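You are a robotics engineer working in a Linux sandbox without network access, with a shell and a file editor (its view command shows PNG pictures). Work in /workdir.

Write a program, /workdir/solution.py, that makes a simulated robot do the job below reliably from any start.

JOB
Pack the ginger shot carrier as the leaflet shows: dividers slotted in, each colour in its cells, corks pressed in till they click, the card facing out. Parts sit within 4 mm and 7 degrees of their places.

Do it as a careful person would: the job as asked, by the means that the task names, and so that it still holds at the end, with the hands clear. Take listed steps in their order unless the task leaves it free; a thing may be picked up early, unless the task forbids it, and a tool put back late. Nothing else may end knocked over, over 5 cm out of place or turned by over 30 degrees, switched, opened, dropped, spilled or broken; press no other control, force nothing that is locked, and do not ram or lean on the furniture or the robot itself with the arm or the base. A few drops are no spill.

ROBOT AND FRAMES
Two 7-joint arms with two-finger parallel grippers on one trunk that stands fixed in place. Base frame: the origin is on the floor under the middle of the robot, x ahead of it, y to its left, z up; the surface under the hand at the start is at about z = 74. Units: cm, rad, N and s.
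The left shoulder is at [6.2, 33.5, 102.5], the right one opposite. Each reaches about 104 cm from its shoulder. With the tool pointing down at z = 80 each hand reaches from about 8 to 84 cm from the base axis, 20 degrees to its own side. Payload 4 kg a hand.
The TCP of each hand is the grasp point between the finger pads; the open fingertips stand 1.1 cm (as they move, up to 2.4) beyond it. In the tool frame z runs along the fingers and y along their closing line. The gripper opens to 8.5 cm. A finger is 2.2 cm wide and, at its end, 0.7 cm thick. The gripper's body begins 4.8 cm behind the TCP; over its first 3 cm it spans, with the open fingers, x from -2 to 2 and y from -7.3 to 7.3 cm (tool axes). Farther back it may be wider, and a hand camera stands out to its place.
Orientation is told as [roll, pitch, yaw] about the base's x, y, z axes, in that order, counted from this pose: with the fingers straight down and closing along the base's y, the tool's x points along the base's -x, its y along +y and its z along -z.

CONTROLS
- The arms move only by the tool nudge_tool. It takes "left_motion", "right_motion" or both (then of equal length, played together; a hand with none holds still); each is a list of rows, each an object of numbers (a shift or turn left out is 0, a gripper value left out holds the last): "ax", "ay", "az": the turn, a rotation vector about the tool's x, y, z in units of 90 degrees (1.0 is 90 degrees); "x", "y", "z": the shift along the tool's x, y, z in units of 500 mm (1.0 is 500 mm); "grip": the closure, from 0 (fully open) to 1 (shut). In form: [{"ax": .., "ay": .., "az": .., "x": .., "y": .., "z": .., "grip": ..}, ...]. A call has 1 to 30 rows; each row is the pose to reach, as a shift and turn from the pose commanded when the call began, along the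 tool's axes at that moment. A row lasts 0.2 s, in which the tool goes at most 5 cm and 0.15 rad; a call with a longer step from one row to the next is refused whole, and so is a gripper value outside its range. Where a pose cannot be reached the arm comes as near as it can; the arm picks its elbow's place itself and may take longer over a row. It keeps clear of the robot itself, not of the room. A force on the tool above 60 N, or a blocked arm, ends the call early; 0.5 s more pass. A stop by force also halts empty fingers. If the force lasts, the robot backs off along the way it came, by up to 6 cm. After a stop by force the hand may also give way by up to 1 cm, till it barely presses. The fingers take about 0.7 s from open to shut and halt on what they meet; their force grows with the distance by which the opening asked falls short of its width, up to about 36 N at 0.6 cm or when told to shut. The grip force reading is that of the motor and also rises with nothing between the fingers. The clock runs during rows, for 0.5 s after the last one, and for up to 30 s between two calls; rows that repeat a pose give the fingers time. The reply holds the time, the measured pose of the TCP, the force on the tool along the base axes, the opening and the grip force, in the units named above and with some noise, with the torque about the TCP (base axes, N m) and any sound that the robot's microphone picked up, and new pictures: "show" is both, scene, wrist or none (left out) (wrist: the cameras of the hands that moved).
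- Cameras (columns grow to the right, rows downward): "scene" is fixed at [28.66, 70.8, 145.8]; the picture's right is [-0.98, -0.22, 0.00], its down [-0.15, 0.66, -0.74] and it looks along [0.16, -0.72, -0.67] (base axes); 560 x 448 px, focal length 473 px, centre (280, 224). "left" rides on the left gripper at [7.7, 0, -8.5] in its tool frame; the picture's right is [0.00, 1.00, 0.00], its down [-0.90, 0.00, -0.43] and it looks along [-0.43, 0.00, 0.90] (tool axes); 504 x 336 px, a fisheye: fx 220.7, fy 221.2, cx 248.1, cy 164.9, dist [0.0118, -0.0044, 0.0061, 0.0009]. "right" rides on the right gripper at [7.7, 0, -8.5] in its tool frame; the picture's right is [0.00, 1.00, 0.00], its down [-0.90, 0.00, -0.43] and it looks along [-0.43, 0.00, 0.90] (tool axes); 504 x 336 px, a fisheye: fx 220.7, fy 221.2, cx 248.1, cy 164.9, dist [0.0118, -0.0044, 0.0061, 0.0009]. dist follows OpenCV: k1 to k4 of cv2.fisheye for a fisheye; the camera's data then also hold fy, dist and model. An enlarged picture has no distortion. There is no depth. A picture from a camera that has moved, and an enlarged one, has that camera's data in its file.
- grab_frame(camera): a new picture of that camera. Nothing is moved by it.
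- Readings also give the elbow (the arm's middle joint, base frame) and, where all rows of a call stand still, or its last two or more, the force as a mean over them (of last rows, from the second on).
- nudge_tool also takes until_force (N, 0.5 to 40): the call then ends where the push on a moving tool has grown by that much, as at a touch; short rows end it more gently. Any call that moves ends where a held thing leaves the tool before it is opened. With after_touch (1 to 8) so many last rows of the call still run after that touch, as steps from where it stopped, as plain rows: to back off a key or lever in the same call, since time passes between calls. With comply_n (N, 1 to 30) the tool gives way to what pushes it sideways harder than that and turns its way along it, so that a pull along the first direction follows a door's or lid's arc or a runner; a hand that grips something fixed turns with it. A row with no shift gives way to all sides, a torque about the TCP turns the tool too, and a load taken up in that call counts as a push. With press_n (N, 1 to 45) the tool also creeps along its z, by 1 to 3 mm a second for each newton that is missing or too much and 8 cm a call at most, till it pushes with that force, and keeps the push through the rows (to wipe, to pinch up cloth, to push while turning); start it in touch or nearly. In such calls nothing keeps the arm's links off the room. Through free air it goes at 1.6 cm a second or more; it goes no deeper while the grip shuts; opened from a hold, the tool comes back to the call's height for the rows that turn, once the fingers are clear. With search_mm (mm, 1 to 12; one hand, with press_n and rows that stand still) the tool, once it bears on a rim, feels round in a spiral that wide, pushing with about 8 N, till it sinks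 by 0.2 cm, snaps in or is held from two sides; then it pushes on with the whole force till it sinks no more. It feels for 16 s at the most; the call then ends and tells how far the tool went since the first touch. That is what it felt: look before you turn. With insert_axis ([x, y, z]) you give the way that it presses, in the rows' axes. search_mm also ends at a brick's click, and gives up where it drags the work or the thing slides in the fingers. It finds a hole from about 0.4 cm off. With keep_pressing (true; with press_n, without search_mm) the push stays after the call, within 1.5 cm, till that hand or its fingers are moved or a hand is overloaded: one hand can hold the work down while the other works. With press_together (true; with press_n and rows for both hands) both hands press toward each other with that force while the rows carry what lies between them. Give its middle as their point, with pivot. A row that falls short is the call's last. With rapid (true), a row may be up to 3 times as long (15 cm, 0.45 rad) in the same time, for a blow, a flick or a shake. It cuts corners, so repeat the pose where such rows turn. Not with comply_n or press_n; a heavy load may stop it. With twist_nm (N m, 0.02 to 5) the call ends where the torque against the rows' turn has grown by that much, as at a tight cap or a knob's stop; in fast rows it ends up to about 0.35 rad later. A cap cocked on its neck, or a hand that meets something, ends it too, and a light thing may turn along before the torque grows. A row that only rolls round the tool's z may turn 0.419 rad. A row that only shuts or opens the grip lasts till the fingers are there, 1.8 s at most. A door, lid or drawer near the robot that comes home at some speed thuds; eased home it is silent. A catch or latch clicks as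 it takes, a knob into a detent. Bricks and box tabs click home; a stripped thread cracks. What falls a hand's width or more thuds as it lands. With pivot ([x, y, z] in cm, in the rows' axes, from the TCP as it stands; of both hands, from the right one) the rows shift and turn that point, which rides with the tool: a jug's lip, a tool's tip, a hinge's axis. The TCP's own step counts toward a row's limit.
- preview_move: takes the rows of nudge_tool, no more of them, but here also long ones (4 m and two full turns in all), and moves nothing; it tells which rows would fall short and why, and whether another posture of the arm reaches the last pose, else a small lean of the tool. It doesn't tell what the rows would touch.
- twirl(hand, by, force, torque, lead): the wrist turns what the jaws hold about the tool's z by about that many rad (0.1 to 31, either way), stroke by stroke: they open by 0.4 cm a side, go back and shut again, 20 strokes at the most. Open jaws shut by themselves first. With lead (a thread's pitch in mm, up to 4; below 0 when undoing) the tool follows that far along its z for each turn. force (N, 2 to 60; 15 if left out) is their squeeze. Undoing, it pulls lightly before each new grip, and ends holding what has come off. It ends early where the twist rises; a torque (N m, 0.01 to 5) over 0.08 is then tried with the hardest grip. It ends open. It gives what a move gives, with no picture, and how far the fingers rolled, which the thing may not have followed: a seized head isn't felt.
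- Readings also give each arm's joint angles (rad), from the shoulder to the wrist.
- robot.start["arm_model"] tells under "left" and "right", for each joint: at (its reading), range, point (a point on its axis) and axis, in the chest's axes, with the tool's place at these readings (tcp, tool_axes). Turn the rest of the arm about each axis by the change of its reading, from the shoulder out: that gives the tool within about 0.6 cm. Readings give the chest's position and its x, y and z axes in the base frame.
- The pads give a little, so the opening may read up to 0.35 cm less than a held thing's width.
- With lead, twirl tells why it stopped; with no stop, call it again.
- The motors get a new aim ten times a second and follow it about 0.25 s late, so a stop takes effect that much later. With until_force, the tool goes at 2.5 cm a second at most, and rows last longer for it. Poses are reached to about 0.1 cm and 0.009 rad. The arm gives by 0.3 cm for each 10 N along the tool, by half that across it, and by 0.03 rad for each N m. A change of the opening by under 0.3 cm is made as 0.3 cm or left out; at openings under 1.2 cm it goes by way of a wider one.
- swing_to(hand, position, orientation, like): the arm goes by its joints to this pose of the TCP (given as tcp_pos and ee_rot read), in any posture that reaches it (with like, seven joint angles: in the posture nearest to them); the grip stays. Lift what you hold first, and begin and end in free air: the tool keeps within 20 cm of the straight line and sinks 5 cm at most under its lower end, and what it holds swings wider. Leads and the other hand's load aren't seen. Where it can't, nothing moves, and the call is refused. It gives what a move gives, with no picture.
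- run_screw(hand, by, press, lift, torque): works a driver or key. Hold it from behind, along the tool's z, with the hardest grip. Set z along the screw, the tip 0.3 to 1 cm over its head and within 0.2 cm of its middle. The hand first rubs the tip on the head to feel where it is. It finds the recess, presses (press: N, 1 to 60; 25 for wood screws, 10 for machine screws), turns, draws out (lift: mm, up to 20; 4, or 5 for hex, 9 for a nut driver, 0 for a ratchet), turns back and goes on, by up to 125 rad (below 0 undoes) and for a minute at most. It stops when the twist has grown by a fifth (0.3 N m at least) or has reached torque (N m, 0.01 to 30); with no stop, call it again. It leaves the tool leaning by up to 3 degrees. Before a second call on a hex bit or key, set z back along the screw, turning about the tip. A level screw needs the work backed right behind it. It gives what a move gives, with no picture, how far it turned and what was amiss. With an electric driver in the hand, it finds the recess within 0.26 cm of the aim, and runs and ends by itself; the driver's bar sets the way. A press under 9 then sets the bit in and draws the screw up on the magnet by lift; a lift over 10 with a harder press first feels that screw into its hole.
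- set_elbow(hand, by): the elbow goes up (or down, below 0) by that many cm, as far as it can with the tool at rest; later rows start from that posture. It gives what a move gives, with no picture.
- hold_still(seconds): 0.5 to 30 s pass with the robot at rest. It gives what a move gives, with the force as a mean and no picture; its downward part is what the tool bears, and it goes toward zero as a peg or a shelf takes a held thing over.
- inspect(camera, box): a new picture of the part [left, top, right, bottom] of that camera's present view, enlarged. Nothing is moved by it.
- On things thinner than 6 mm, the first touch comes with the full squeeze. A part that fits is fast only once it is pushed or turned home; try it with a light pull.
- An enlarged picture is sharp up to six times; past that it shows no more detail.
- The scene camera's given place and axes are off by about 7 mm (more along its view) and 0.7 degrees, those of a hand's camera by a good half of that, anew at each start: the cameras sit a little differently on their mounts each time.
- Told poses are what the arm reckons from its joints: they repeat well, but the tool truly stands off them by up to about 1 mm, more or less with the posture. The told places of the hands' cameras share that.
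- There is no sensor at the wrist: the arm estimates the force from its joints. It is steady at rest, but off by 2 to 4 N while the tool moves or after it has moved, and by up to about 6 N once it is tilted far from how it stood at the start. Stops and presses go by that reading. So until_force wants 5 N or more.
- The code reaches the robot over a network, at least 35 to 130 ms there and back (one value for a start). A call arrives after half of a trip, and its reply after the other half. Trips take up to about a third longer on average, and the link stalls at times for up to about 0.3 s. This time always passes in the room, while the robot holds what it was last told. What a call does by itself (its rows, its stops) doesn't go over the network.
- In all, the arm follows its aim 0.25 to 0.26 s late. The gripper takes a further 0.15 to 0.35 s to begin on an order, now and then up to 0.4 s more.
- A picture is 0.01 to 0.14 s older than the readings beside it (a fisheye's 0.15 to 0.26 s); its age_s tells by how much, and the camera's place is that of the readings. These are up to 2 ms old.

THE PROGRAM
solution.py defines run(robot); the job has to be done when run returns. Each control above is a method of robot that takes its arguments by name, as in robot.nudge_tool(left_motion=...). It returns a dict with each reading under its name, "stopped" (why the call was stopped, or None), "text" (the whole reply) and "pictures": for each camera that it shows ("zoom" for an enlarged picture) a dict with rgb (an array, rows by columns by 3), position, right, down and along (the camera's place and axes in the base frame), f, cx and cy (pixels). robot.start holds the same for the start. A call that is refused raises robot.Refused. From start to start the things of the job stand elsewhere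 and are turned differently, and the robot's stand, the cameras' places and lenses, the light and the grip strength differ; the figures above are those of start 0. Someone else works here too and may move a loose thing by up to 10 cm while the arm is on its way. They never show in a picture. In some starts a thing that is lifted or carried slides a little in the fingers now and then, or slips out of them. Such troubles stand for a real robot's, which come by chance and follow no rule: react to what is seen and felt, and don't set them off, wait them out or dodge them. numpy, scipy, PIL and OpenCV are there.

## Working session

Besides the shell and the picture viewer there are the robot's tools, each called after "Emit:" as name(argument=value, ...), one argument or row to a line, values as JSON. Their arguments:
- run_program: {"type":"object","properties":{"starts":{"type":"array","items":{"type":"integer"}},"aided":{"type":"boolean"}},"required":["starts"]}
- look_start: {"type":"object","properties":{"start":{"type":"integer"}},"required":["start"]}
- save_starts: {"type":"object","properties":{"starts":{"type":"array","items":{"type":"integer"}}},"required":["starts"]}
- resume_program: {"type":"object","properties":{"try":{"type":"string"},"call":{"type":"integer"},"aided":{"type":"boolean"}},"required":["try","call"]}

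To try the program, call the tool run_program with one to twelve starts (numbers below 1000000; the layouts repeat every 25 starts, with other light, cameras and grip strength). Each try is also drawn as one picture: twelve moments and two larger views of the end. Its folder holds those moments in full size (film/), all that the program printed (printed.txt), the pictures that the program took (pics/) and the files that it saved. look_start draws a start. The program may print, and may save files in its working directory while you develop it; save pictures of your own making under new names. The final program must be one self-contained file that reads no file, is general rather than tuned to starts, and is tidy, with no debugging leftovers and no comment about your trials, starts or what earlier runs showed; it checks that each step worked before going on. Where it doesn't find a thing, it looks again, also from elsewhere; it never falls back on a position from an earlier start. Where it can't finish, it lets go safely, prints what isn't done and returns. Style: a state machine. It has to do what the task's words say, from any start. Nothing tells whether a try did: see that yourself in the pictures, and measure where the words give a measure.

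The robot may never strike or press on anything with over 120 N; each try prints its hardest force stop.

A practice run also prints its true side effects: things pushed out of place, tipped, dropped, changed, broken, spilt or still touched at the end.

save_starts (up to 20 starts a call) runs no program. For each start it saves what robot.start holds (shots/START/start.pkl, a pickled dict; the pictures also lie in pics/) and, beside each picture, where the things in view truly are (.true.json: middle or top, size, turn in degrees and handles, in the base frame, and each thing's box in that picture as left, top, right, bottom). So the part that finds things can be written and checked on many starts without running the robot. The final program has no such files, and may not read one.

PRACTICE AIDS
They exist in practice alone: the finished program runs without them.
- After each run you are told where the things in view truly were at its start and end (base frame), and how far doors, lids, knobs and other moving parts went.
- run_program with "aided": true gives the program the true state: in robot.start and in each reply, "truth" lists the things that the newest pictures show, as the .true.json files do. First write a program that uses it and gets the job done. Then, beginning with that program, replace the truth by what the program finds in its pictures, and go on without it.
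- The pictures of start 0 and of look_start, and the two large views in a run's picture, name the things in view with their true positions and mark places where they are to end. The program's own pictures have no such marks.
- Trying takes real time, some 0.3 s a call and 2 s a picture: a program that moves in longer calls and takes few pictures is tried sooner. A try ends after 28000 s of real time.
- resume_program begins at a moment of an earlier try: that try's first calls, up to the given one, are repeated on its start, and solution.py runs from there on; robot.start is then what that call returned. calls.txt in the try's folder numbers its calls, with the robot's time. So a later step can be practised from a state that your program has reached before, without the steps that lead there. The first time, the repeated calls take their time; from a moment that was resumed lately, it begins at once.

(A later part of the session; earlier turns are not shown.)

```bash
cd /workdir/dev && wc -l src/*.py && cat src/a_geometry.py src/b_shapes.py
```

```text
  142 src/a_geometry.py
  143 src/b_shapes.py
  183 src/c_arm.py
  215 src/d_vision.py
  186 src/e_scene.py
  276 src/f_plan.py
  488 src/g_job.py
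 1633 total
"""Pack the ginger shot carrier: dividers, bottles, corks, card, in the leaflet's order.

The file has five layers: geometry, the parts' shapes, the arms, vision, planning.
The state machine `Packer` at the end drives them. Lengths are in cm, angles in rad.
"""
import enum
import itertools
from dataclasses import dataclass, field, replace

import cv2
import numpy as np
from scipy import ndimage
from scipy.spatial.transform import Rotation

# ---------------------------------------------------------------------------- geometry

X, Y, Z = np.eye(3)
FINGERS_DOWN = np.diag([-1.0, 1.0, -1.0])


def unit(vectors):
    return vectors / (np.linalg.norm(vectors, axis=-1, keepdims=True) + 1e-12)


def wrap(angle):
    return (angle + np.pi) % (2 * np.pi) - np.pi


def turn(rotation_vector):
    return cv2.Rodrigues(np.asarray(rotation_vector, float))[0]


def turn_vector(matrix):
    return Rotation.from_matrix(matrix).as_rotvec()


class Frame:
    """A rigid placement: called on points in its own axes, it gives them in the outer ones."""

    def __init__(self, p=(0, 0, 0), R=np.eye(3)):
        self.p, self.R = np.array(p, float), R

    def __call__(self, points):
        return np.asarray(points, float) @ self.R.T + self.p

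    def __matmul__(self, other):
        return Frame(self(other.p), self.R @ other.R)

    def inverse(self):
        return Frame(-self.p @ self.R, self.R.T)

    def shifted(self, shift):
        return Frame(self.p + shift, self.R)

    @property
    def yaw(self):
        return np.arctan2(-self.R[0, 1], self.R[1, 1])

    @property
    def tilt(self):
        return np.arccos(np.clip(self.R[2, 2], -1, 1))


def placed(p, yaw=0.0, tilt=0.0):
    """The frame at p whose z leans by `tilt` toward the direction `yaw`."""
    return Frame(p, turn(yaw * Z) @ turn(tilt * Y))


def tool_frame(pose):
    """The frame of a hand's pose [x, y, z, roll, pitch, yaw]."""
    return Frame(pose[:3], turn(pose[5] * Z) @ turn(pose[4] * Y) @ turn(pose[3] * X) @ FINGERS_DOWN)


def tool_pose(frame, near_yaw=0.0):
    """The pose of a hand's frame, with the yaw wound to lie nearest to `near_yaw`."""
    roll, pitch, yaw = Rotation.from_matrix(frame.R @ FINGERS_DOWN).as_euler("xyz")
    return np.r_[frame.p, roll, pitch, near_yaw + wrap(yaw - near_yaw)]


def moved(pose, shift):
    return pose + np.r_[shift, 0, 0, 0]


def steps(start, goal, stride=4.8, swing=0.14):
    """Evenly spaced poses from start (left out) to goal."""
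    change = goal - start
    count = max(np.linalg.norm(change[:3]) / stride, np.linalg.norm(change[3:]) / swing, 1)
    return np.linspace(start, goal, int(np.ceil(count)) + 1)[1:]


@dataclass
class Solid:
    """A box, or a cylinder about its z, with the given half sizes."""
    frame: Frame
    half: np.ndarray
    round: bool = False

    def within(self, outer):
        return Solid(outer @ self.frame, self.half, self.round)

    @property
    def corners(self):
        return self.frame(np.array(list(itertools.product((-1, 1), repeat=3))) * self.half)

    def distance(self, points):
        local = np.abs((points - self.frame.p) @ self.frame.R)
        if self.round:
            excess = np.c_[np.hypot(local[:, 0], local[:, 1]), local[:, 2]] - self.half[1:]
        else:
            excess = local - self.half
        return np.linalg.norm(np.maximum(excess, 0), axis=1) + np.minimum(excess.max(1), 0)

    def hides(self, points, eye, skin=0.03):
        """Which of the points lie behind this solid, seen from the eye."""
        start = (points - self.frame.p) @ self.frame.R
        ray = (eye - points) @ self.frame.R + 1e-9
        half = self.half - skin
        low, high = (-half - start) / ray, (half - start) / ray
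        enter, leave = np.minimum(low, high).max(1), np.maximum(low, high).min(1)
        if self.round:
            square = (ray[:, :2] ** 2).sum(1)
            middle = -(ray[:, :2] * start[:, :2]).sum(1) / square
            spare = middle ** 2 - ((start[:, :2] ** 2).sum(1) - half[0] ** 2) / square
            reach = np.sqrt(np.maximum(spare, 0))
            enter, leave = np.maximum(enter, middle - reach), np.minimum(leave, middle + reach)
        return (enter < leave) & (leave > 0) & (enter < 1)


def box(xs, ys, zs):
    spans = np.array([xs, ys, zs], float)
    return Solid(Frame(spans.mean(1)), np.abs(spans[:, 1] - spans[:, 0]) / 2)


def cylinder(radius, low, high):
    return Solid(Frame((0, 0, (low + high) / 2)), np.array([radius, radius, (high - low) / 2]), True)


def rod(start, end, radius):
    along = unit(end - start)
    frame = placed((start + end) / 2, np.arctan2(along[1], along[0]), np.arccos(along[2]))
    return Solid(frame, np.array([radius, radius, np.linalg.norm(end - start) / 2 + radius]), True)


# ---------------------------------------------------------------------------- shapes
# Every shape has its origin in the middle of its foot, with z up. A plate's length runs
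# along its y. The crate's axes are those of the whole kit: its card holder faces -x.

SIGNS = (-1, 1)
CRATE_X, CRATE_Y, CRATE_TOP, CRATE_FLOOR = 5.75, 8.3, 5.6, 0.6
INNER_X, INNER_Y, SLOT_DEPTH, SLOT_HALF = 4.85, 7.4, 0.4, 0.33
CELL, SHORT_HEIGHT = 5.1, 6.2
HOLDER_X, HOLDER_FRONT, HOLDER_Y, HOLDER_LEDGE, HOLDER_TOP = -5.91, -6.35, 3.85, 2.0, 4.67
BOARD = box((-19, 19), (-41, 41), (-1, 0))
TABLE = box((-22, 48), (-60, 60), (-6, -1))
RACK = box((12.7, 16.3), (-39.7, -10.8), (0, 1.6))
STANDS = [box((x - 0.9, x + 0.9), (y - half, y + half), (0, 1.3))
          for x, y, half in ((5, 19, 3.05), (5, 33, 3.05), (14, 26, 5.1), (14.5, 0, 2.5))]
BOTTLE_HEIGHT, BOTTLE_RADIUS, NECK_RADIUS = 9.2, 1.9, 1.25
PLUG_LENGTH, PLUG_RADIUS, CORK_HEIGHT, CAP_RADIUS = 1.2, 0.8, 2.6, 1.39


@dataclass(eq=False)
class Shape:
    name: str
    solids: list                                  # what it fills
    hulls: list                                   # point sets whose outlines show; the first is tinted
    edges: list = field(default_factory=list)     # lines that show where they aren't hidden
    tint: tuple = (0, 0, 0)                       # weights of log R, G, B that set it off from wood
    vivid: float = 0.45                           # how far its outline is told by that tint alone


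def rings(*profile, count=40):
    angles = np.linspace(0, 2 * np.pi, count, endpoint=False)
    return np.array([(r * np.cos(a), r * np.sin(a), z) for r, z in profile for a in angles])


def loop(points):
    return list(zip(points, np.roll(points, -1, axis=0)))


def plate_shape(name, thickness, side, tint, inner=()):
    """A plate whose outline is `side`, (y, z) from foot to top, and its mirror image."""
    outline = list(side) + [(-y, z) for y, z in reversed(side)]
    faces = [np.array([(s * thickness / 2, y, z) for y, z in outline]) for s in SIGNS]
    edges = loop(faces[0]) + loop(faces[1]) + list(zip(*faces))
    edges += [np.array([(s * thickness / 2, *a), (s * thickness / 2, *b)]) for a, b in inner for s in SIGNS]
    solids = []
    for low, high in zip(side, side[1:]):
        tiers = np.linspace(low, high, 2 + int(abs(high[0] - low[0])))
        for (y0, z0), (y1, z1) in zip(tiers, tiers[1:]):
            solids.append(box((-thickness / 2, thickness / 2), (-min(y0, y1), min(y0, y1)), (z0, z1)))
    return Shape(name, solids, [np.vstack(faces)], edges, tint, 0.9)


def crate_shape():
    def corners(x, y, z):
        return np.array([(x, y, z), (-x, y, z), (-x, -y, z), (x, -y, z)])

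    top, back_x, back_y = CRATE_TOP, INNER_X + SLOT_DEPTH, INNER_Y + SLOT_DEPTH
    rim, foot = corners(CRATE_X, CRATE_Y, top), corners(CRATE_X, CRATE_Y, 0)
    edges = loop(rim)
    solids = [box((-CRATE_X, CRATE_X), (-CRATE_Y, CRATE_Y), (0, CRATE_FLOOR)),
              box((HOLDER_FRONT, -CRATE_X), (-HOLDER_Y, HOLDER_Y), (HOLDER_LEDGE - 0.4, HOLDER_LEDGE))]
    cuts_y = [-INNER_Y] + [s * CELL / 2 + t * SLOT_HALF for s in SIGNS for t in SIGNS] + [INNER_Y]
    cuts_x = [-INNER_X, -SLOT_HALF, SLOT_HALF, INNER_X]
    for s in SIGNS:
        solids += [box((s * back_x, s * CRATE_X), (-CRATE_Y, CRATE_Y), (0, top)),
                   box((-CRATE_X, CRATE_X), (s * back_y, s * CRATE_Y), (0, top)),
                   box((HOLDER_FRONT, -CRATE_X), (s * (HOLDER_Y - 0.4), s * HOLDER_Y), (HOLDER_LEDGE, HOLDER_TOP))]
        for a, b in zip(cuts_y[::2], cuts_y[1::2]):
            solids.append(box((s * INNER_X, s * CRATE_X), (a, b), (0, top)))
            edges.append(((s * INNER_X, a, top), (s * INNER_X, b, top)))
        for a, b in zip(cuts_x[::2], cuts_x[1::2]):
            solids.append(box((a, b), (s * INNER_Y, s * CRATE_Y), (0, top)))
            edges.append(((a, s * INNER_Y, top), (b, s * INNER_Y, top)))
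        edges += [((s * back_x, a, top), (s * back_x, b, top)) for a, b in zip(cuts_y[1::2], cuts_y[2::2])]
        edges.append(((-SLOT_HALF, s * back_y, top), (SLOT_HALF, s * back_y, top)))
        for y in cuts_y[1:-1]:
            edges += [((s * INNER_X, y, top), end) for end in ((s * INNER_X, y, 1), (s * back_x, y, top))]
        for x in cuts_x[1:-1]:
            edges += [((x, s * INNER_Y, top), end) for end in ((x, s * INNER_Y, 1), (x, s * back_y, top))]
    return Shape("crate", solids, [np.vstack([rim, foot])], edges)


def bottle_shape(name, tint):
    solids = [cylinder(BOTTLE_RADIUS, 0, 5.9), cylinder(1.6, 5.9, 6.9), cylinder(NECK_RADIUS, 6.9, BOTTLE_HEIGHT)]
    hulls = [rings((1.72, 0), (BOTTLE_RADIUS, 0.2), (BOTTLE_RADIUS, 5.85), (NECK_RADIUS, 7.5)),
             rings((NECK_RADIUS, 7.5), (NECK_RADIUS, BOTTLE_HEIGHT))]
    return Shape(name, solids, hulls, loop(rings((0.94, BOTTLE_HEIGHT), count=24)), tint)


GREEN = (-1, 0.8, 0.2)
CRATE = crate_shape()
SHORT = plate_shape("short divider", 0.5, [(5.1, 0), (5.175, 0.1), (5.175, 6.03), (5.0, SHORT_HEIGHT)], GREEN,
                    [((s * 0.34, 3.1), (s * 0.34, 5.7)) for s in SIGNS])
HANDLE = plate_shape("handle divider", 0.5, [(7.65, 0), (7.725, 0.1), (7.725, 6.6), (5.1, 12.05), (4.45, 12.45)],
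                     GREEN, [((-2.6, z), (2.6, z)) for z in (9.2, 11.0)])
CARD = plate_shape("card", 0.2, [(3.3, 0), (3.3, 5.2)], (0, 0, 0), [((-3.3, 4.2), (3.3, 4.2))])
GINGER = bottle_shape("ginger bottle", (-0.5, 1.5, -1))
TURMERIC = bottle_shape("turmeric bottle", (0.3, 0.7, -1))
BEETROOT = bottle_shape("beetroot bottle", (0.7, -1.7, 0.7))
CORK = Shape("cork", [cylinder(CAP_RADIUS, PLUG_LENGTH, CORK_HEIGHT - 0.1), cylinder(PLUG_RADIUS, 0, PLUG_LENGTH)],
             [rings((CAP_RADIUS, PLUG_LENGTH), (CAP_RADIUS, 2.47), (1.255, CORK_HEIGHT)),
              rings((0.68, 0), (PLUG_RADIUS, 0.2), (PLUG_RADIUS, PLUG_LENGTH))],
             loop(rings((1.255, CORK_HEIGHT), count=24)), (-0.5, -0.7, 0.4))
LEAFLET_LEAN = np.array([np.sin(0.52), 0, np.cos(0.52)])
LEAFLET_CORNERS = np.array([s * 21 * Y + k * 29.7 * LEAFLET_LEAN for s in SIGNS for k in (0, 1)])
LEAFLET = Shape("leaflet", [Solid(placed(14.85 * LEAFLET_LEAN + 0.2 * X, tilt=0.52), np.array([0.3, 21, 14.85])),
                            box((3, 19), (-21, 21), (0, 5)), box((8, 19), (-21, 21), (0, 14))],
                [LEAFLET_CORNERS], tint=(-0.5, 0, 1))
FITTINGS = Shape("stands", STANDS, [stand.corners for stand in STANDS])
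BOTTLES = (GINGER, TURMERIC, BEETROOT)
PLATES = (SHORT, HANDLE, CARD)


@dataclass(eq=False)
class Part:
    shape: Shape
    frame: Frame
    match: float = 0.0       # the share of its lines that the pictures bore out
    evidence: float = 0.0    # how many of their points were borne out, less a toll for each
    studied: bool = True     # False while it is only a guess from afar

    @property
    def solids(self):
        return [solid.within(self.frame) for solid in self.shape.solids]

    @property
    def middle(self):
        return self.frame(self.shape.hulls[0].mean(0))

    @property
    def lowest(self):
        return self.frame(np.vstack(self.shape.hulls))[:, 2].min()

    @property
    def radius(self):
        points = np.vstack(self.shape.hulls)
        return np.linalg.norm(points - self.shape.hulls[0].mean(0), axis=1).max()


def fingertip(opening):
    """How far the fingertips stand beyond the grasp point."""
    return np.sqrt(5.75 ** 2 - (opening / 2 - 0.55) ** 2) - 3.3
```

```bash
cd /workdir/dev && cat src/c_arm.py src/d_vision.py
```

```text
# ---------------------------------------------------------------------------- arms

WIDEST = 8.5
PARK_POSE = np.array([40.0, 47.0, 108.0, 0.0, 0.0, np.pi / 2])   # of the left hand
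PARK_POSTURE = [-0.35, 0.2, 0.0, 1.5, 0.0, 1.45, 1.9]
MIRROR = np.array([1, -1, 1, -1, 1, -1])


class Chain:
    """An arm's joints, to foresee where its links go and whether it reaches."""

    def __init__(self, model, chest):
        self.zero = np.array(model["at"])
        self.limits = np.array(model["range"])
        self.axes = np.array(model["axis"]) @ chest.R.T
        self.points = chest(model["point"])
        self.tool = chest @ Frame(model["tcp"], np.array(model["tool_axes"]).T)
        self.skew = np.array([np.cross(np.eye(3), axis) for axis in unit(self.axes)])
        self.skew_squared = self.skew @ self.skew

    def forward(self, joints):
        """The tool's frame, and each joint's axis and a point on it."""
        change = (joints - self.zero)[:, None, None]
        turns = np.eye(3) + np.sin(change) * self.skew + (1 - np.cos(change)) * self.skew_squared
        axes, points = np.empty((7, 3)), np.empty((7, 3))
        R, p = np.eye(3), np.zeros(3)
        for i in range(7):
            axes[i], points[i] = R @ self.axes[i], R @ self.points[i] + p
            R = R @ turns[i]
            p = points[i] - R @ self.points[i]
        return Frame(R @ self.tool.p + p, R @ self.tool.R), axes, points

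    def track(self, joints, goal, margin=0.06):
        """The joints after the least change that brings the tool to a nearby frame, or None."""
        for _ in range(6):
            tool, axes, points = self.forward(joints)
            error = np.r_[(goal.p - tool.p) / 100, np.cross(tool.R.T, goal.R.T).sum(0) / 2]
            if np.abs(error).max() < 2e-3:
                inside = (joints > self.limits[:, 0] + margin) & (joints < self.limits[:, 1] - margin)
                return joints if inside.all() and joints[3] > 0.45 else None
            jacobian = np.r_[np.cross(axes, tool.p - points).T / 100, axes.T]
            joints = joints + jacobian.T @ np.linalg.solve(jacobian @ jacobian.T + 1e-5 * np.eye(6), error)
        return None


class Arm:
    """One arm with its gripper and camera. Its poses are in the base frame, less `offset`."""

    def __init__(self, robot, side, readings):
        self.robot, self.side, self.readings = robot, side, readings
        chest = Frame(readings["chest position"], np.array(readings["chest axes"]).T)
        self.chain = Chain(readings["arm_model"][side], chest)
        self.mirror = np.ones(6) if side == "left" else MIRROR
        self.offset = np.zeros(3)          # how far this arm's readings stand off the other's
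        self.mount_error = Frame()         # the camera's true place, in its told axes
        self.aim = self.measured()         # the pose last commanded
        picture = readings["pictures"][side]
        self.lens = picture["f"], np.array([picture["cx"], picture["cy"]])
        self.picture_size = np.array(picture["rgb"].shape[1::-1])
        self.mount = tool_frame(self.aim).inverse() @ camera_frame(picture)

    def read(self, name):
        return np.array(self.readings[f"{self.side}_{name}"], float)

    def measured(self, near_yaw=0.0):
        pose = np.r_[self.read("tcp_pos") - self.offset, self.read("ee_rot")]
        pose[5] = near_yaw + wrap(pose[5] - near_yaw)
        return pose

    @property
    def pose(self):
        return self.measured(self.aim[5])

    @property
    def frame(self):
        return tool_frame(self.pose)

    @property
    def joints(self):
        return self.read("joint angles")

    @property
    def opening(self):
        return float(self.read("opening"))

    def call(self, control, **arguments):
        reply = getattr(self.robot, control)(**arguments)
        self.readings.update(reply)
        return reply

    def rows(self, poses, opening=None):
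        """Poses as rows: shifts and turns from the aim, along the tool's axes."""
        back = tool_frame(self.aim).inverse()
        rows = []
        for pose in poses:
            step = back @ tool_frame(pose)
            values = np.r_[step.p / 50, turn_vector(step.R) / (np.pi / 2)]
            rows.append(dict(zip(("x", "y", "z", "ax", "ay", "az"), values.tolist())))
            if opening is not None:
                rows[-1]["grip"] = float(np.clip(1 - opening / WIDEST, 0, 1))
        return {f"{self.side}_motion": rows}

    def move(self, *goals, stride=4.8, opening=None, settle=False, **guards):
        """Go through the goals in straight lines. Gives why the move ended early, or None."""
        poses, start = [], self.aim
        for goal in goals:
            poses += [start] * bool(poses) + list(steps(start, goal, stride))
            start = goal
        poses += [start] * 2 * settle
        while poses:
            count = sum(1 for _ in itertools.takewhile(
                lambda pose: np.linalg.norm(pose[3:] - self.aim[3:]) < 3.0, poses[:30]))
            batch, poses = poses[:count], poses[count:]
            reply = self.call("nudge_tool", **self.rows(batch, opening), **guards)
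            self.aim = self.measured((self.aim[5] + batch[-1][5]) / 2)
            if reply["stopped"] or "out of reach" in reply["text"]:
                return reply["stopped"] or "out of reach"
            # In free air the arm stands within half a motor step of its aim.
            slack = np.inf if guards else np.repeat([0.06, 0.005], 3)
            self.aim = np.clip(batch[-1], self.aim - slack, self.aim + slack)
        return None

    def home_in(self, goal, point, tolerance):
        """Bring a point that rides on the tool to where the goal puts it, finer than a motor step.

        The motors stop within half a step of their aim, each time a little differently. So an
        axis that is off backs away and comes again, while the others are left as they stand.
        """
        wanted = tool_frame(goal)(point)
        stop = self.move(goal, settle=True)
        for _ in range(10):
            error = np.r_[wanted - self.frame(point), 0, 0, goal[5] - self.pose[5]]
            off = np.abs(error) > (tolerance, tolerance, 0.15, 1, 1, tolerance / 9)
            if stop or not off.any():
                break
            pose = self.pose + error * off
            stop = self.move(pose + off * (-0.2, -0.2, 0.2, 0, 0, 0.02), pose, settle=True)
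        return stop

    def grip(self, opening):
        """Drive the fingers to an opening and wait till they are there."""
        return self.call("nudge_tool", **self.rows([self.aim], opening))

    def press_down(self, force):
        """Push straight down for a while; gives what was heard and felt."""
        down = tool_frame(self.aim).R.T @ -Z
        reply = self.call("nudge_tool", **self.rows([self.aim] * 8), press_n=force, insert_axis=down.tolist())
        self.aim = self.pose
        return reply["text"]

    def reset_posture(self):
        """Swing to the parking pose with the elbow up and the wrist unwound."""
        pose = PARK_POSE * self.mirror
        try:
            self.call("swing_to", hand=self.side, position=pose[:3].tolist(),
                      orientation=pose[3:].tolist(), like=PARK_POSTURE)
        except self.robot.Refused:
            return False
        self.aim = self.measured(pose[5])
        return True

    def sight_pose(self, target, distance, yaw, pitch=0.0, roll=0.0):
        """The pose from which the camera sees the target just ahead of the fingertips."""
        pose = np.array([0, 0, 0, roll, pitch, yaw])
        eye = np.asarray(target) - distance * tool_frame(pose).R @ unit(np.array([-0.22, 0, 1]))
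        return moved(pose, eye - tool_frame(pose)(self.mount.p))

    def look(self, target, radius):
        """An enlarged picture of the ball of that radius round the target."""
        local = (self.frame @ self.mount @ self.mount_error).inverse()(target)
        focal, centre = self.lens
        middle = centre + focal * np.arccos(unit(local)[2]) * unit(local[:2])
        half = np.clip(focal * np.arctan(radius / np.linalg.norm(local)), 42, self.picture_size[1] / 2)
        middle = np.clip(middle, half, self.picture_size - half)
        corners = np.r_[middle - half, middle + half].round().astype(int).tolist()
        reply = self.robot.inspect(camera=self.side, box=corners)
        return View(reply["pictures"]["zoom"], self)


def camera_frame(picture):
    return Frame(picture["position"], np.array([picture["right"], picture["down"], picture["along"]]).T)


# ---------------------------------------------------------------------------- vision

class View:
    """An enlarged picture from a hand's camera. It follows later changes of the calibration."""

    def __init__(self, picture, arm):
        self.arm, self.tool = arm, arm.frame
        # Moves go by the hand's reading, so the camera's place is reckoned from that reading too.
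        axes = camera_frame(picture).R
        self.told = Frame(self.tool.p + axes @ arm.mount.R.T @ arm.mount.p, axes)
        self.focal, self.centre = picture["f"], np.array([picture["cx"], picture["cy"]]) - 0.5
        self.size = np.array(picture["rgb"].shape[1::-1])
        self.log_rgb = np.log(picture["rgb"].astype(np.float32) + 12)
        self.blurred = {}
        tip, half = fingertip(arm.opening), arm.opening / 2
        self.fingers = [box((-6, 2.2), (-7.5, 7.5), (-9, -4.6))]
        for s in SIGNS:
            self.fingers += [box((-1.25, 1.25), (s * (half - 0.08), s * (half + 1.6)), (tip - 3.9, tip + 0.15)),
                             box((-2.1, 2.1), (s * (half + 0.1), s * (half + 4.5)), (-5, tip - 3.2))]

    @property
    def eye(self):
        return self.told @ self.arm.mount_error

    def project(self, points):
        local = self.eye.inverse()(points)
        return self.centre + self.focal * local[..., :2] / np.maximum(local[..., 2:], 0.1)

    def scale(self, point):
        """Pixels to the cm at a point."""
        return self.focal / max(self.eye.inverse()(point)[2], 0.1)

    def shows(self, points, solids=(), border=3):
        """Which points lie in the picture, and behind neither the fingers nor the solids."""
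        pixels, eye, tool = self.project(points), self.eye.p, self.tool
        seen = ((pixels > border) & (pixels < self.size - border)).all(-1)
        for solid in [finger.within(tool) for finger in self.fingers] + list(solids):
            seen[seen] = ~solid.hides(points[seen], eye)
        return seen

    def tint_image(self, tint, known, blur):
        """How much of a tint each pixel has; NaN on the fingers and the known parts."""
        image = cv2.GaussianBlur(self.log_rgb @ unit(np.float32(tint)), (0, 0), min(blur, 10))
        hulls = [self.tool(finger.corners) for finger in self.fingers[1:]]
        for points in hulls + [part.frame(hull) for part in known for hull in part.shape.hulls]:
            if self.eye.inverse()(points)[:, 2].min() > 0.5:
                cv2.fillConvexPoly(image, cv2.convexHull(self.project(points).astype(np.int32)), np.nan)
        return image

    def sample(self, pixels, blur=1.0):
        """Log R, G, B at an array of pixels (rows, columns, 2), after a blur of about that width."""
        level = max(0, round(np.log2(blur / 0.8)))
        if level not in self.blurred:
            self.blurred[level] = cv2.GaussianBlur(self.log_rgb, (0, 0), 0.8 * 2 ** level)
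        return cv2.remap(self.blurred[level], pixels.astype(np.float32), None, cv2.INTER_LINEAR,
                         borderMode=cv2.BORDER_REPLICATE)


def along_lines(starts, ends, spacing):
    """Points spread along lines, and the lines' directions there. The spacing may differ by axis."""
    counts = np.linalg.norm((ends - starts) / spacing, axis=1)
    reached = np.r_[0, np.cumsum(counts)]
    at = np.arange(0.5, reached[-1])
    line = np.searchsorted(reached, at) - 1
    return starts[line] + (ends - starts)[line] * ((at - reached[line]) / counts[line])[:, None], unit(ends - starts)[line]


def outline(part, view, blockers):
    """A part's visible lines as points, pixels, normals and whether its tint lies inside them."""
    shape, spacing = part.shape, np.full(3, min(part.radius / 12, 16 / view.scale(part.middle)))
    if shape in PLATES:
        spacing[0] = shape.hulls[0].max(0)[0] / 3
    rims = [hull[cv2.convexHull(view.project(part.frame(hull)).astype(np.float32), returnPoints=False)[:, 0]]
            for hull in shape.hulls]
    lines = [along_lines(rim, np.roll(rim, -1, axis=0), spacing) for rim in rims]
    if len(shape.edges):
        points, directions = along_lines(*np.swapaxes(shape.edges, 0, 1), spacing)
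        corners = view.project(part.frame(rims[0]))
        sides = unit(np.roll(corners, -1, axis=0) - corners)[:, ::-1] * (1, -1)
        apart = np.abs((view.project(part.frame(points)) @ sides.T - (corners * sides).sum(1)).max(1)) > 2
        lines.append((points[apart], directions[apart]))
    points, directions = map(np.vstack, zip(*lines))
    points, directions = part.frame(points), directions @ part.frame.R.T
    tinted = (np.arange(len(points)) < len(lines[0][0])) & any(shape.tint)
    seen = view.shows(points, blockers + ([] if shape in BOTTLES else part.solids))
    points, directions = points[seen], directions[seen]
    pixels = view.project(points)
    tangents = unit(view.project(points + 0.01 * directions) - pixels)
    return points, pixels, np.c_[tangents[:, 1], -tangents[:, 0]], tinted[seen]


def find_edges(view, pixels, normals, tinted, shape, reaches, blur):
    """Along each normal, how far off its edge lies (pixels) and how strong it is.

    The outline is first slid as a whole, each point by up to its reach, onto the best fitting edges.
    Where a point has a tint, edges with that tint on their inner side count more.
    """
    reach, step = reaches.max(), blur * 0.75
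    count = int(1.4 * reach / step) + 4
    offsets = step * np.arange(-count, count + 1)
    lines = pixels[:, None] + offsets[:, None] * normals[:, None]
    aside = 2 * blur * normals[:, None, ::-1] * (1, -1)
    profile = sum(view.sample(lines + k * aside, blur) for k in (-1, 0, 1)) / 3
    rise = profile[:, :-4] - profile[:, 4:]
    slope = np.linalg.norm(rise, axis=2)
    toward_tint = (1 - shape.vivid) * slope + shape.vivid * rise @ unit(np.array(shape.tint))
    slope[tinted] = 1.8 * np.maximum(toward_tint, 0)[tinted]
    offsets, rows, reaches = offsets[2:-2], np.arange(len(pixels)), reaches[:, None]

    grid = np.linspace(-1, 1, 17)
    slides = reach * np.array([(a, b) for a in grid for b in grid if a * a + b * b <= 1])
    shifts = np.clip(normals @ slides.T, -reaches, reaches)
    table = ndimage.maximum_filter1d(slope / (slope + 0.15), 1 + 2 * int(reach / 12 / step + 0.5), axis=1)
    scores = table[rows[:, None], np.rint((shifts - offsets[0]) / step).astype(int)].mean(0)
    expected = shifts[:, [np.argmax(scores * (1 - 0.1 * (slides ** 2).sum(1) / reach ** 2))]]

    inner = slope[:, 1:-1]
    peaks = (inner >= slope[:, :-2]) & (inner > slope[:, 2:])
    nearness = np.exp(-((offsets[1:-1] - expected) / np.maximum(reaches / 2.5, 2 * blur)) ** 2)
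    best = np.argmax(peaks * inner / (inner + 0.1) * nearness, axis=1) + 1
    before, peak, after = (slope[rows, best + k] for k in (-1, 0, 1))
    vertex = np.clip((after - before) / (2 * peak - before - after + 1e-9) / 2, -0.5, 0.5)
    return offsets[best] + step * vertex, peak * peaks[rows, best - 1]


def fit(part, views, spread, reach=0.5, others=(), about=None, calibrate=False, finest=0.1):
    """The part moved onto the edges that the views show, and how well it then matches.

    `spread` is how far its guess may be off: three shifts and three turns, along and about the
    axes of the frame `about` (else the base's, through its middle). The search for edges narrows
    from `reach` to `finest`. With `calibrate` the mounting of the views' camera is fitted too.
    """
    part = replace(part)
    variance = np.r_[spread, np.repeat([0.5, 0.01] if calibrate else [1e-6, 1e-6], 3)] ** 2
    blockers = [[solid for other in others if in_the_way(other, part, view) for solid in other.solids]
                for view in views]
    total = np.zeros(12)
    for reach in [*np.geomspace(reach, finest, 2 + int(2 * np.log(reach / finest))), finest]:
        pivot = about or Frame(part.middle)
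        slopes, gaps, weights, widths = [np.zeros((0, 12))], [[]], [[]], [[]]
        for view, solids in zip(views, blockers):
            points, pixels, normals, tinted = outline(part, view, solids)
            if len(points) < 3:
                continue
            eye, scale = view.eye, view.scale(part.middle)
            local = eye.inverse()(points)
            pull = np.c_[normals, -(normals * local[:, :2]).sum(1) / local[:, 2]] * view.focal / local[:, 2:]
            push = pull @ eye.R.T
            slopes.append(np.c_[push @ pivot.R, np.cross(points - pivot.p, push) @ pivot.R,
                                -pull, -np.cross(local, pull)])
            doubt = 3 * np.sqrt(slopes[-1] ** 2 @ variance)
            reaches = np.maximum(np.clip(doubt, finest * scale, reach * scale), 2.5)
            gap, contrast = find_edges(view, pixels, normals, tinted, part.shape, reaches, max(0.8, scale / 50))
            gaps.append(gap)
            weights.append(contrast ** 2 / (contrast ** 2 + 0.06 ** 2))
            widths.append(reaches / 4)
        slopes, gaps, weights, widths = map(np.concatenate, (slopes, gaps, weights, widths))
        change = np.zeros(12)
        for softness in (4, 2, 1.5, 1.5):
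            misses = (gaps - slopes @ change) / widths
            trust = weights / (1 + (misses / softness) ** 2) ** 2 / widths ** 2 / 4
            change = np.linalg.solve(slopes.T * trust @ slopes + np.diag(1 / variance),
                                     slopes.T * trust @ gaps - total / variance)
        total += change
        part.frame = pivot @ Frame(change[:3], turn(change[3:6])) @ pivot.inverse() @ part.frame
        borne_out = (weights / (1 + (misses / 1.5) ** 4)).sum()
        part.match, part.evidence = borne_out / (len(weights) + 5), borne_out - 0.35 * len(weights)
        if calibrate:
            arm = views[0].arm
            arm.mount_error = arm.mount_error @ Frame(change[6:9], turn(change[9:]))
    return part


def in_the_way(other, part, view):
    """Whether another part may hide some of this one in a view."""
    if other.shape is FITTINGS:
        return part.shape in PLATES
    ray, to_other = view.eye.p - part.middle, other.middle - part.middle
    nearest = ray * np.clip(to_other @ ray / (ray @ ray), 0, 1)
    return np.linalg.norm(to_other - nearest) < other.radius + part.radius


def scan(views, spots, inner, outer, tint, known=(), blur=0.3):
    """For each spot and pair of offsets, how much more tint the views show at the inner one.

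    Known parts and the fingers are left out. Gives the mean over the views and their number.
    """
    total, count = np.zeros((2, len(spots), len(outer)))
    for view in views:
        near = np.flatnonzero((np.abs(view.project(spots) / view.size - 0.5) < 0.55 + np.abs(outer).max() / 30).all(1))
        if not len(near):
            continue
        image = view.tint_image(tint, known, blur * view.scale(spots[near].mean(0)))
        for some in np.array_split(near, 1 + len(near) // 20000):
            inside, outside = (cv2.remap(image, view.project(spots[some, None] + offsets).astype(np.float32), None,
                                         cv2.INTER_NEAREST, borderValue=np.nan) for offsets in (inner, outer))
            contrast = np.clip(inside - outside, -0.3, 0.5)
            total[some] += np.nan_to_num(contrast)
            count[some] += np.isfinite(contrast)
    return total / (count + 0.5), count


def ground_grid(xs, ys, step):
    return np.array([(x, y, 0) for x in np.arange(*xs, step) for y in np.arange(*ys, step)])


def peaks(spots, scores, least, apart):
    """The best spots, from the highest score down to `least`, at least `apart` from each other."""
    scores = scores.copy()
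    while scores.max(initial=-np.inf) > least:
        best = np.argmax(scores)
        yield best
        scores[np.linalg.norm((spots - spots[best])[:, :2], axis=1) < apart] = -np.inf
```

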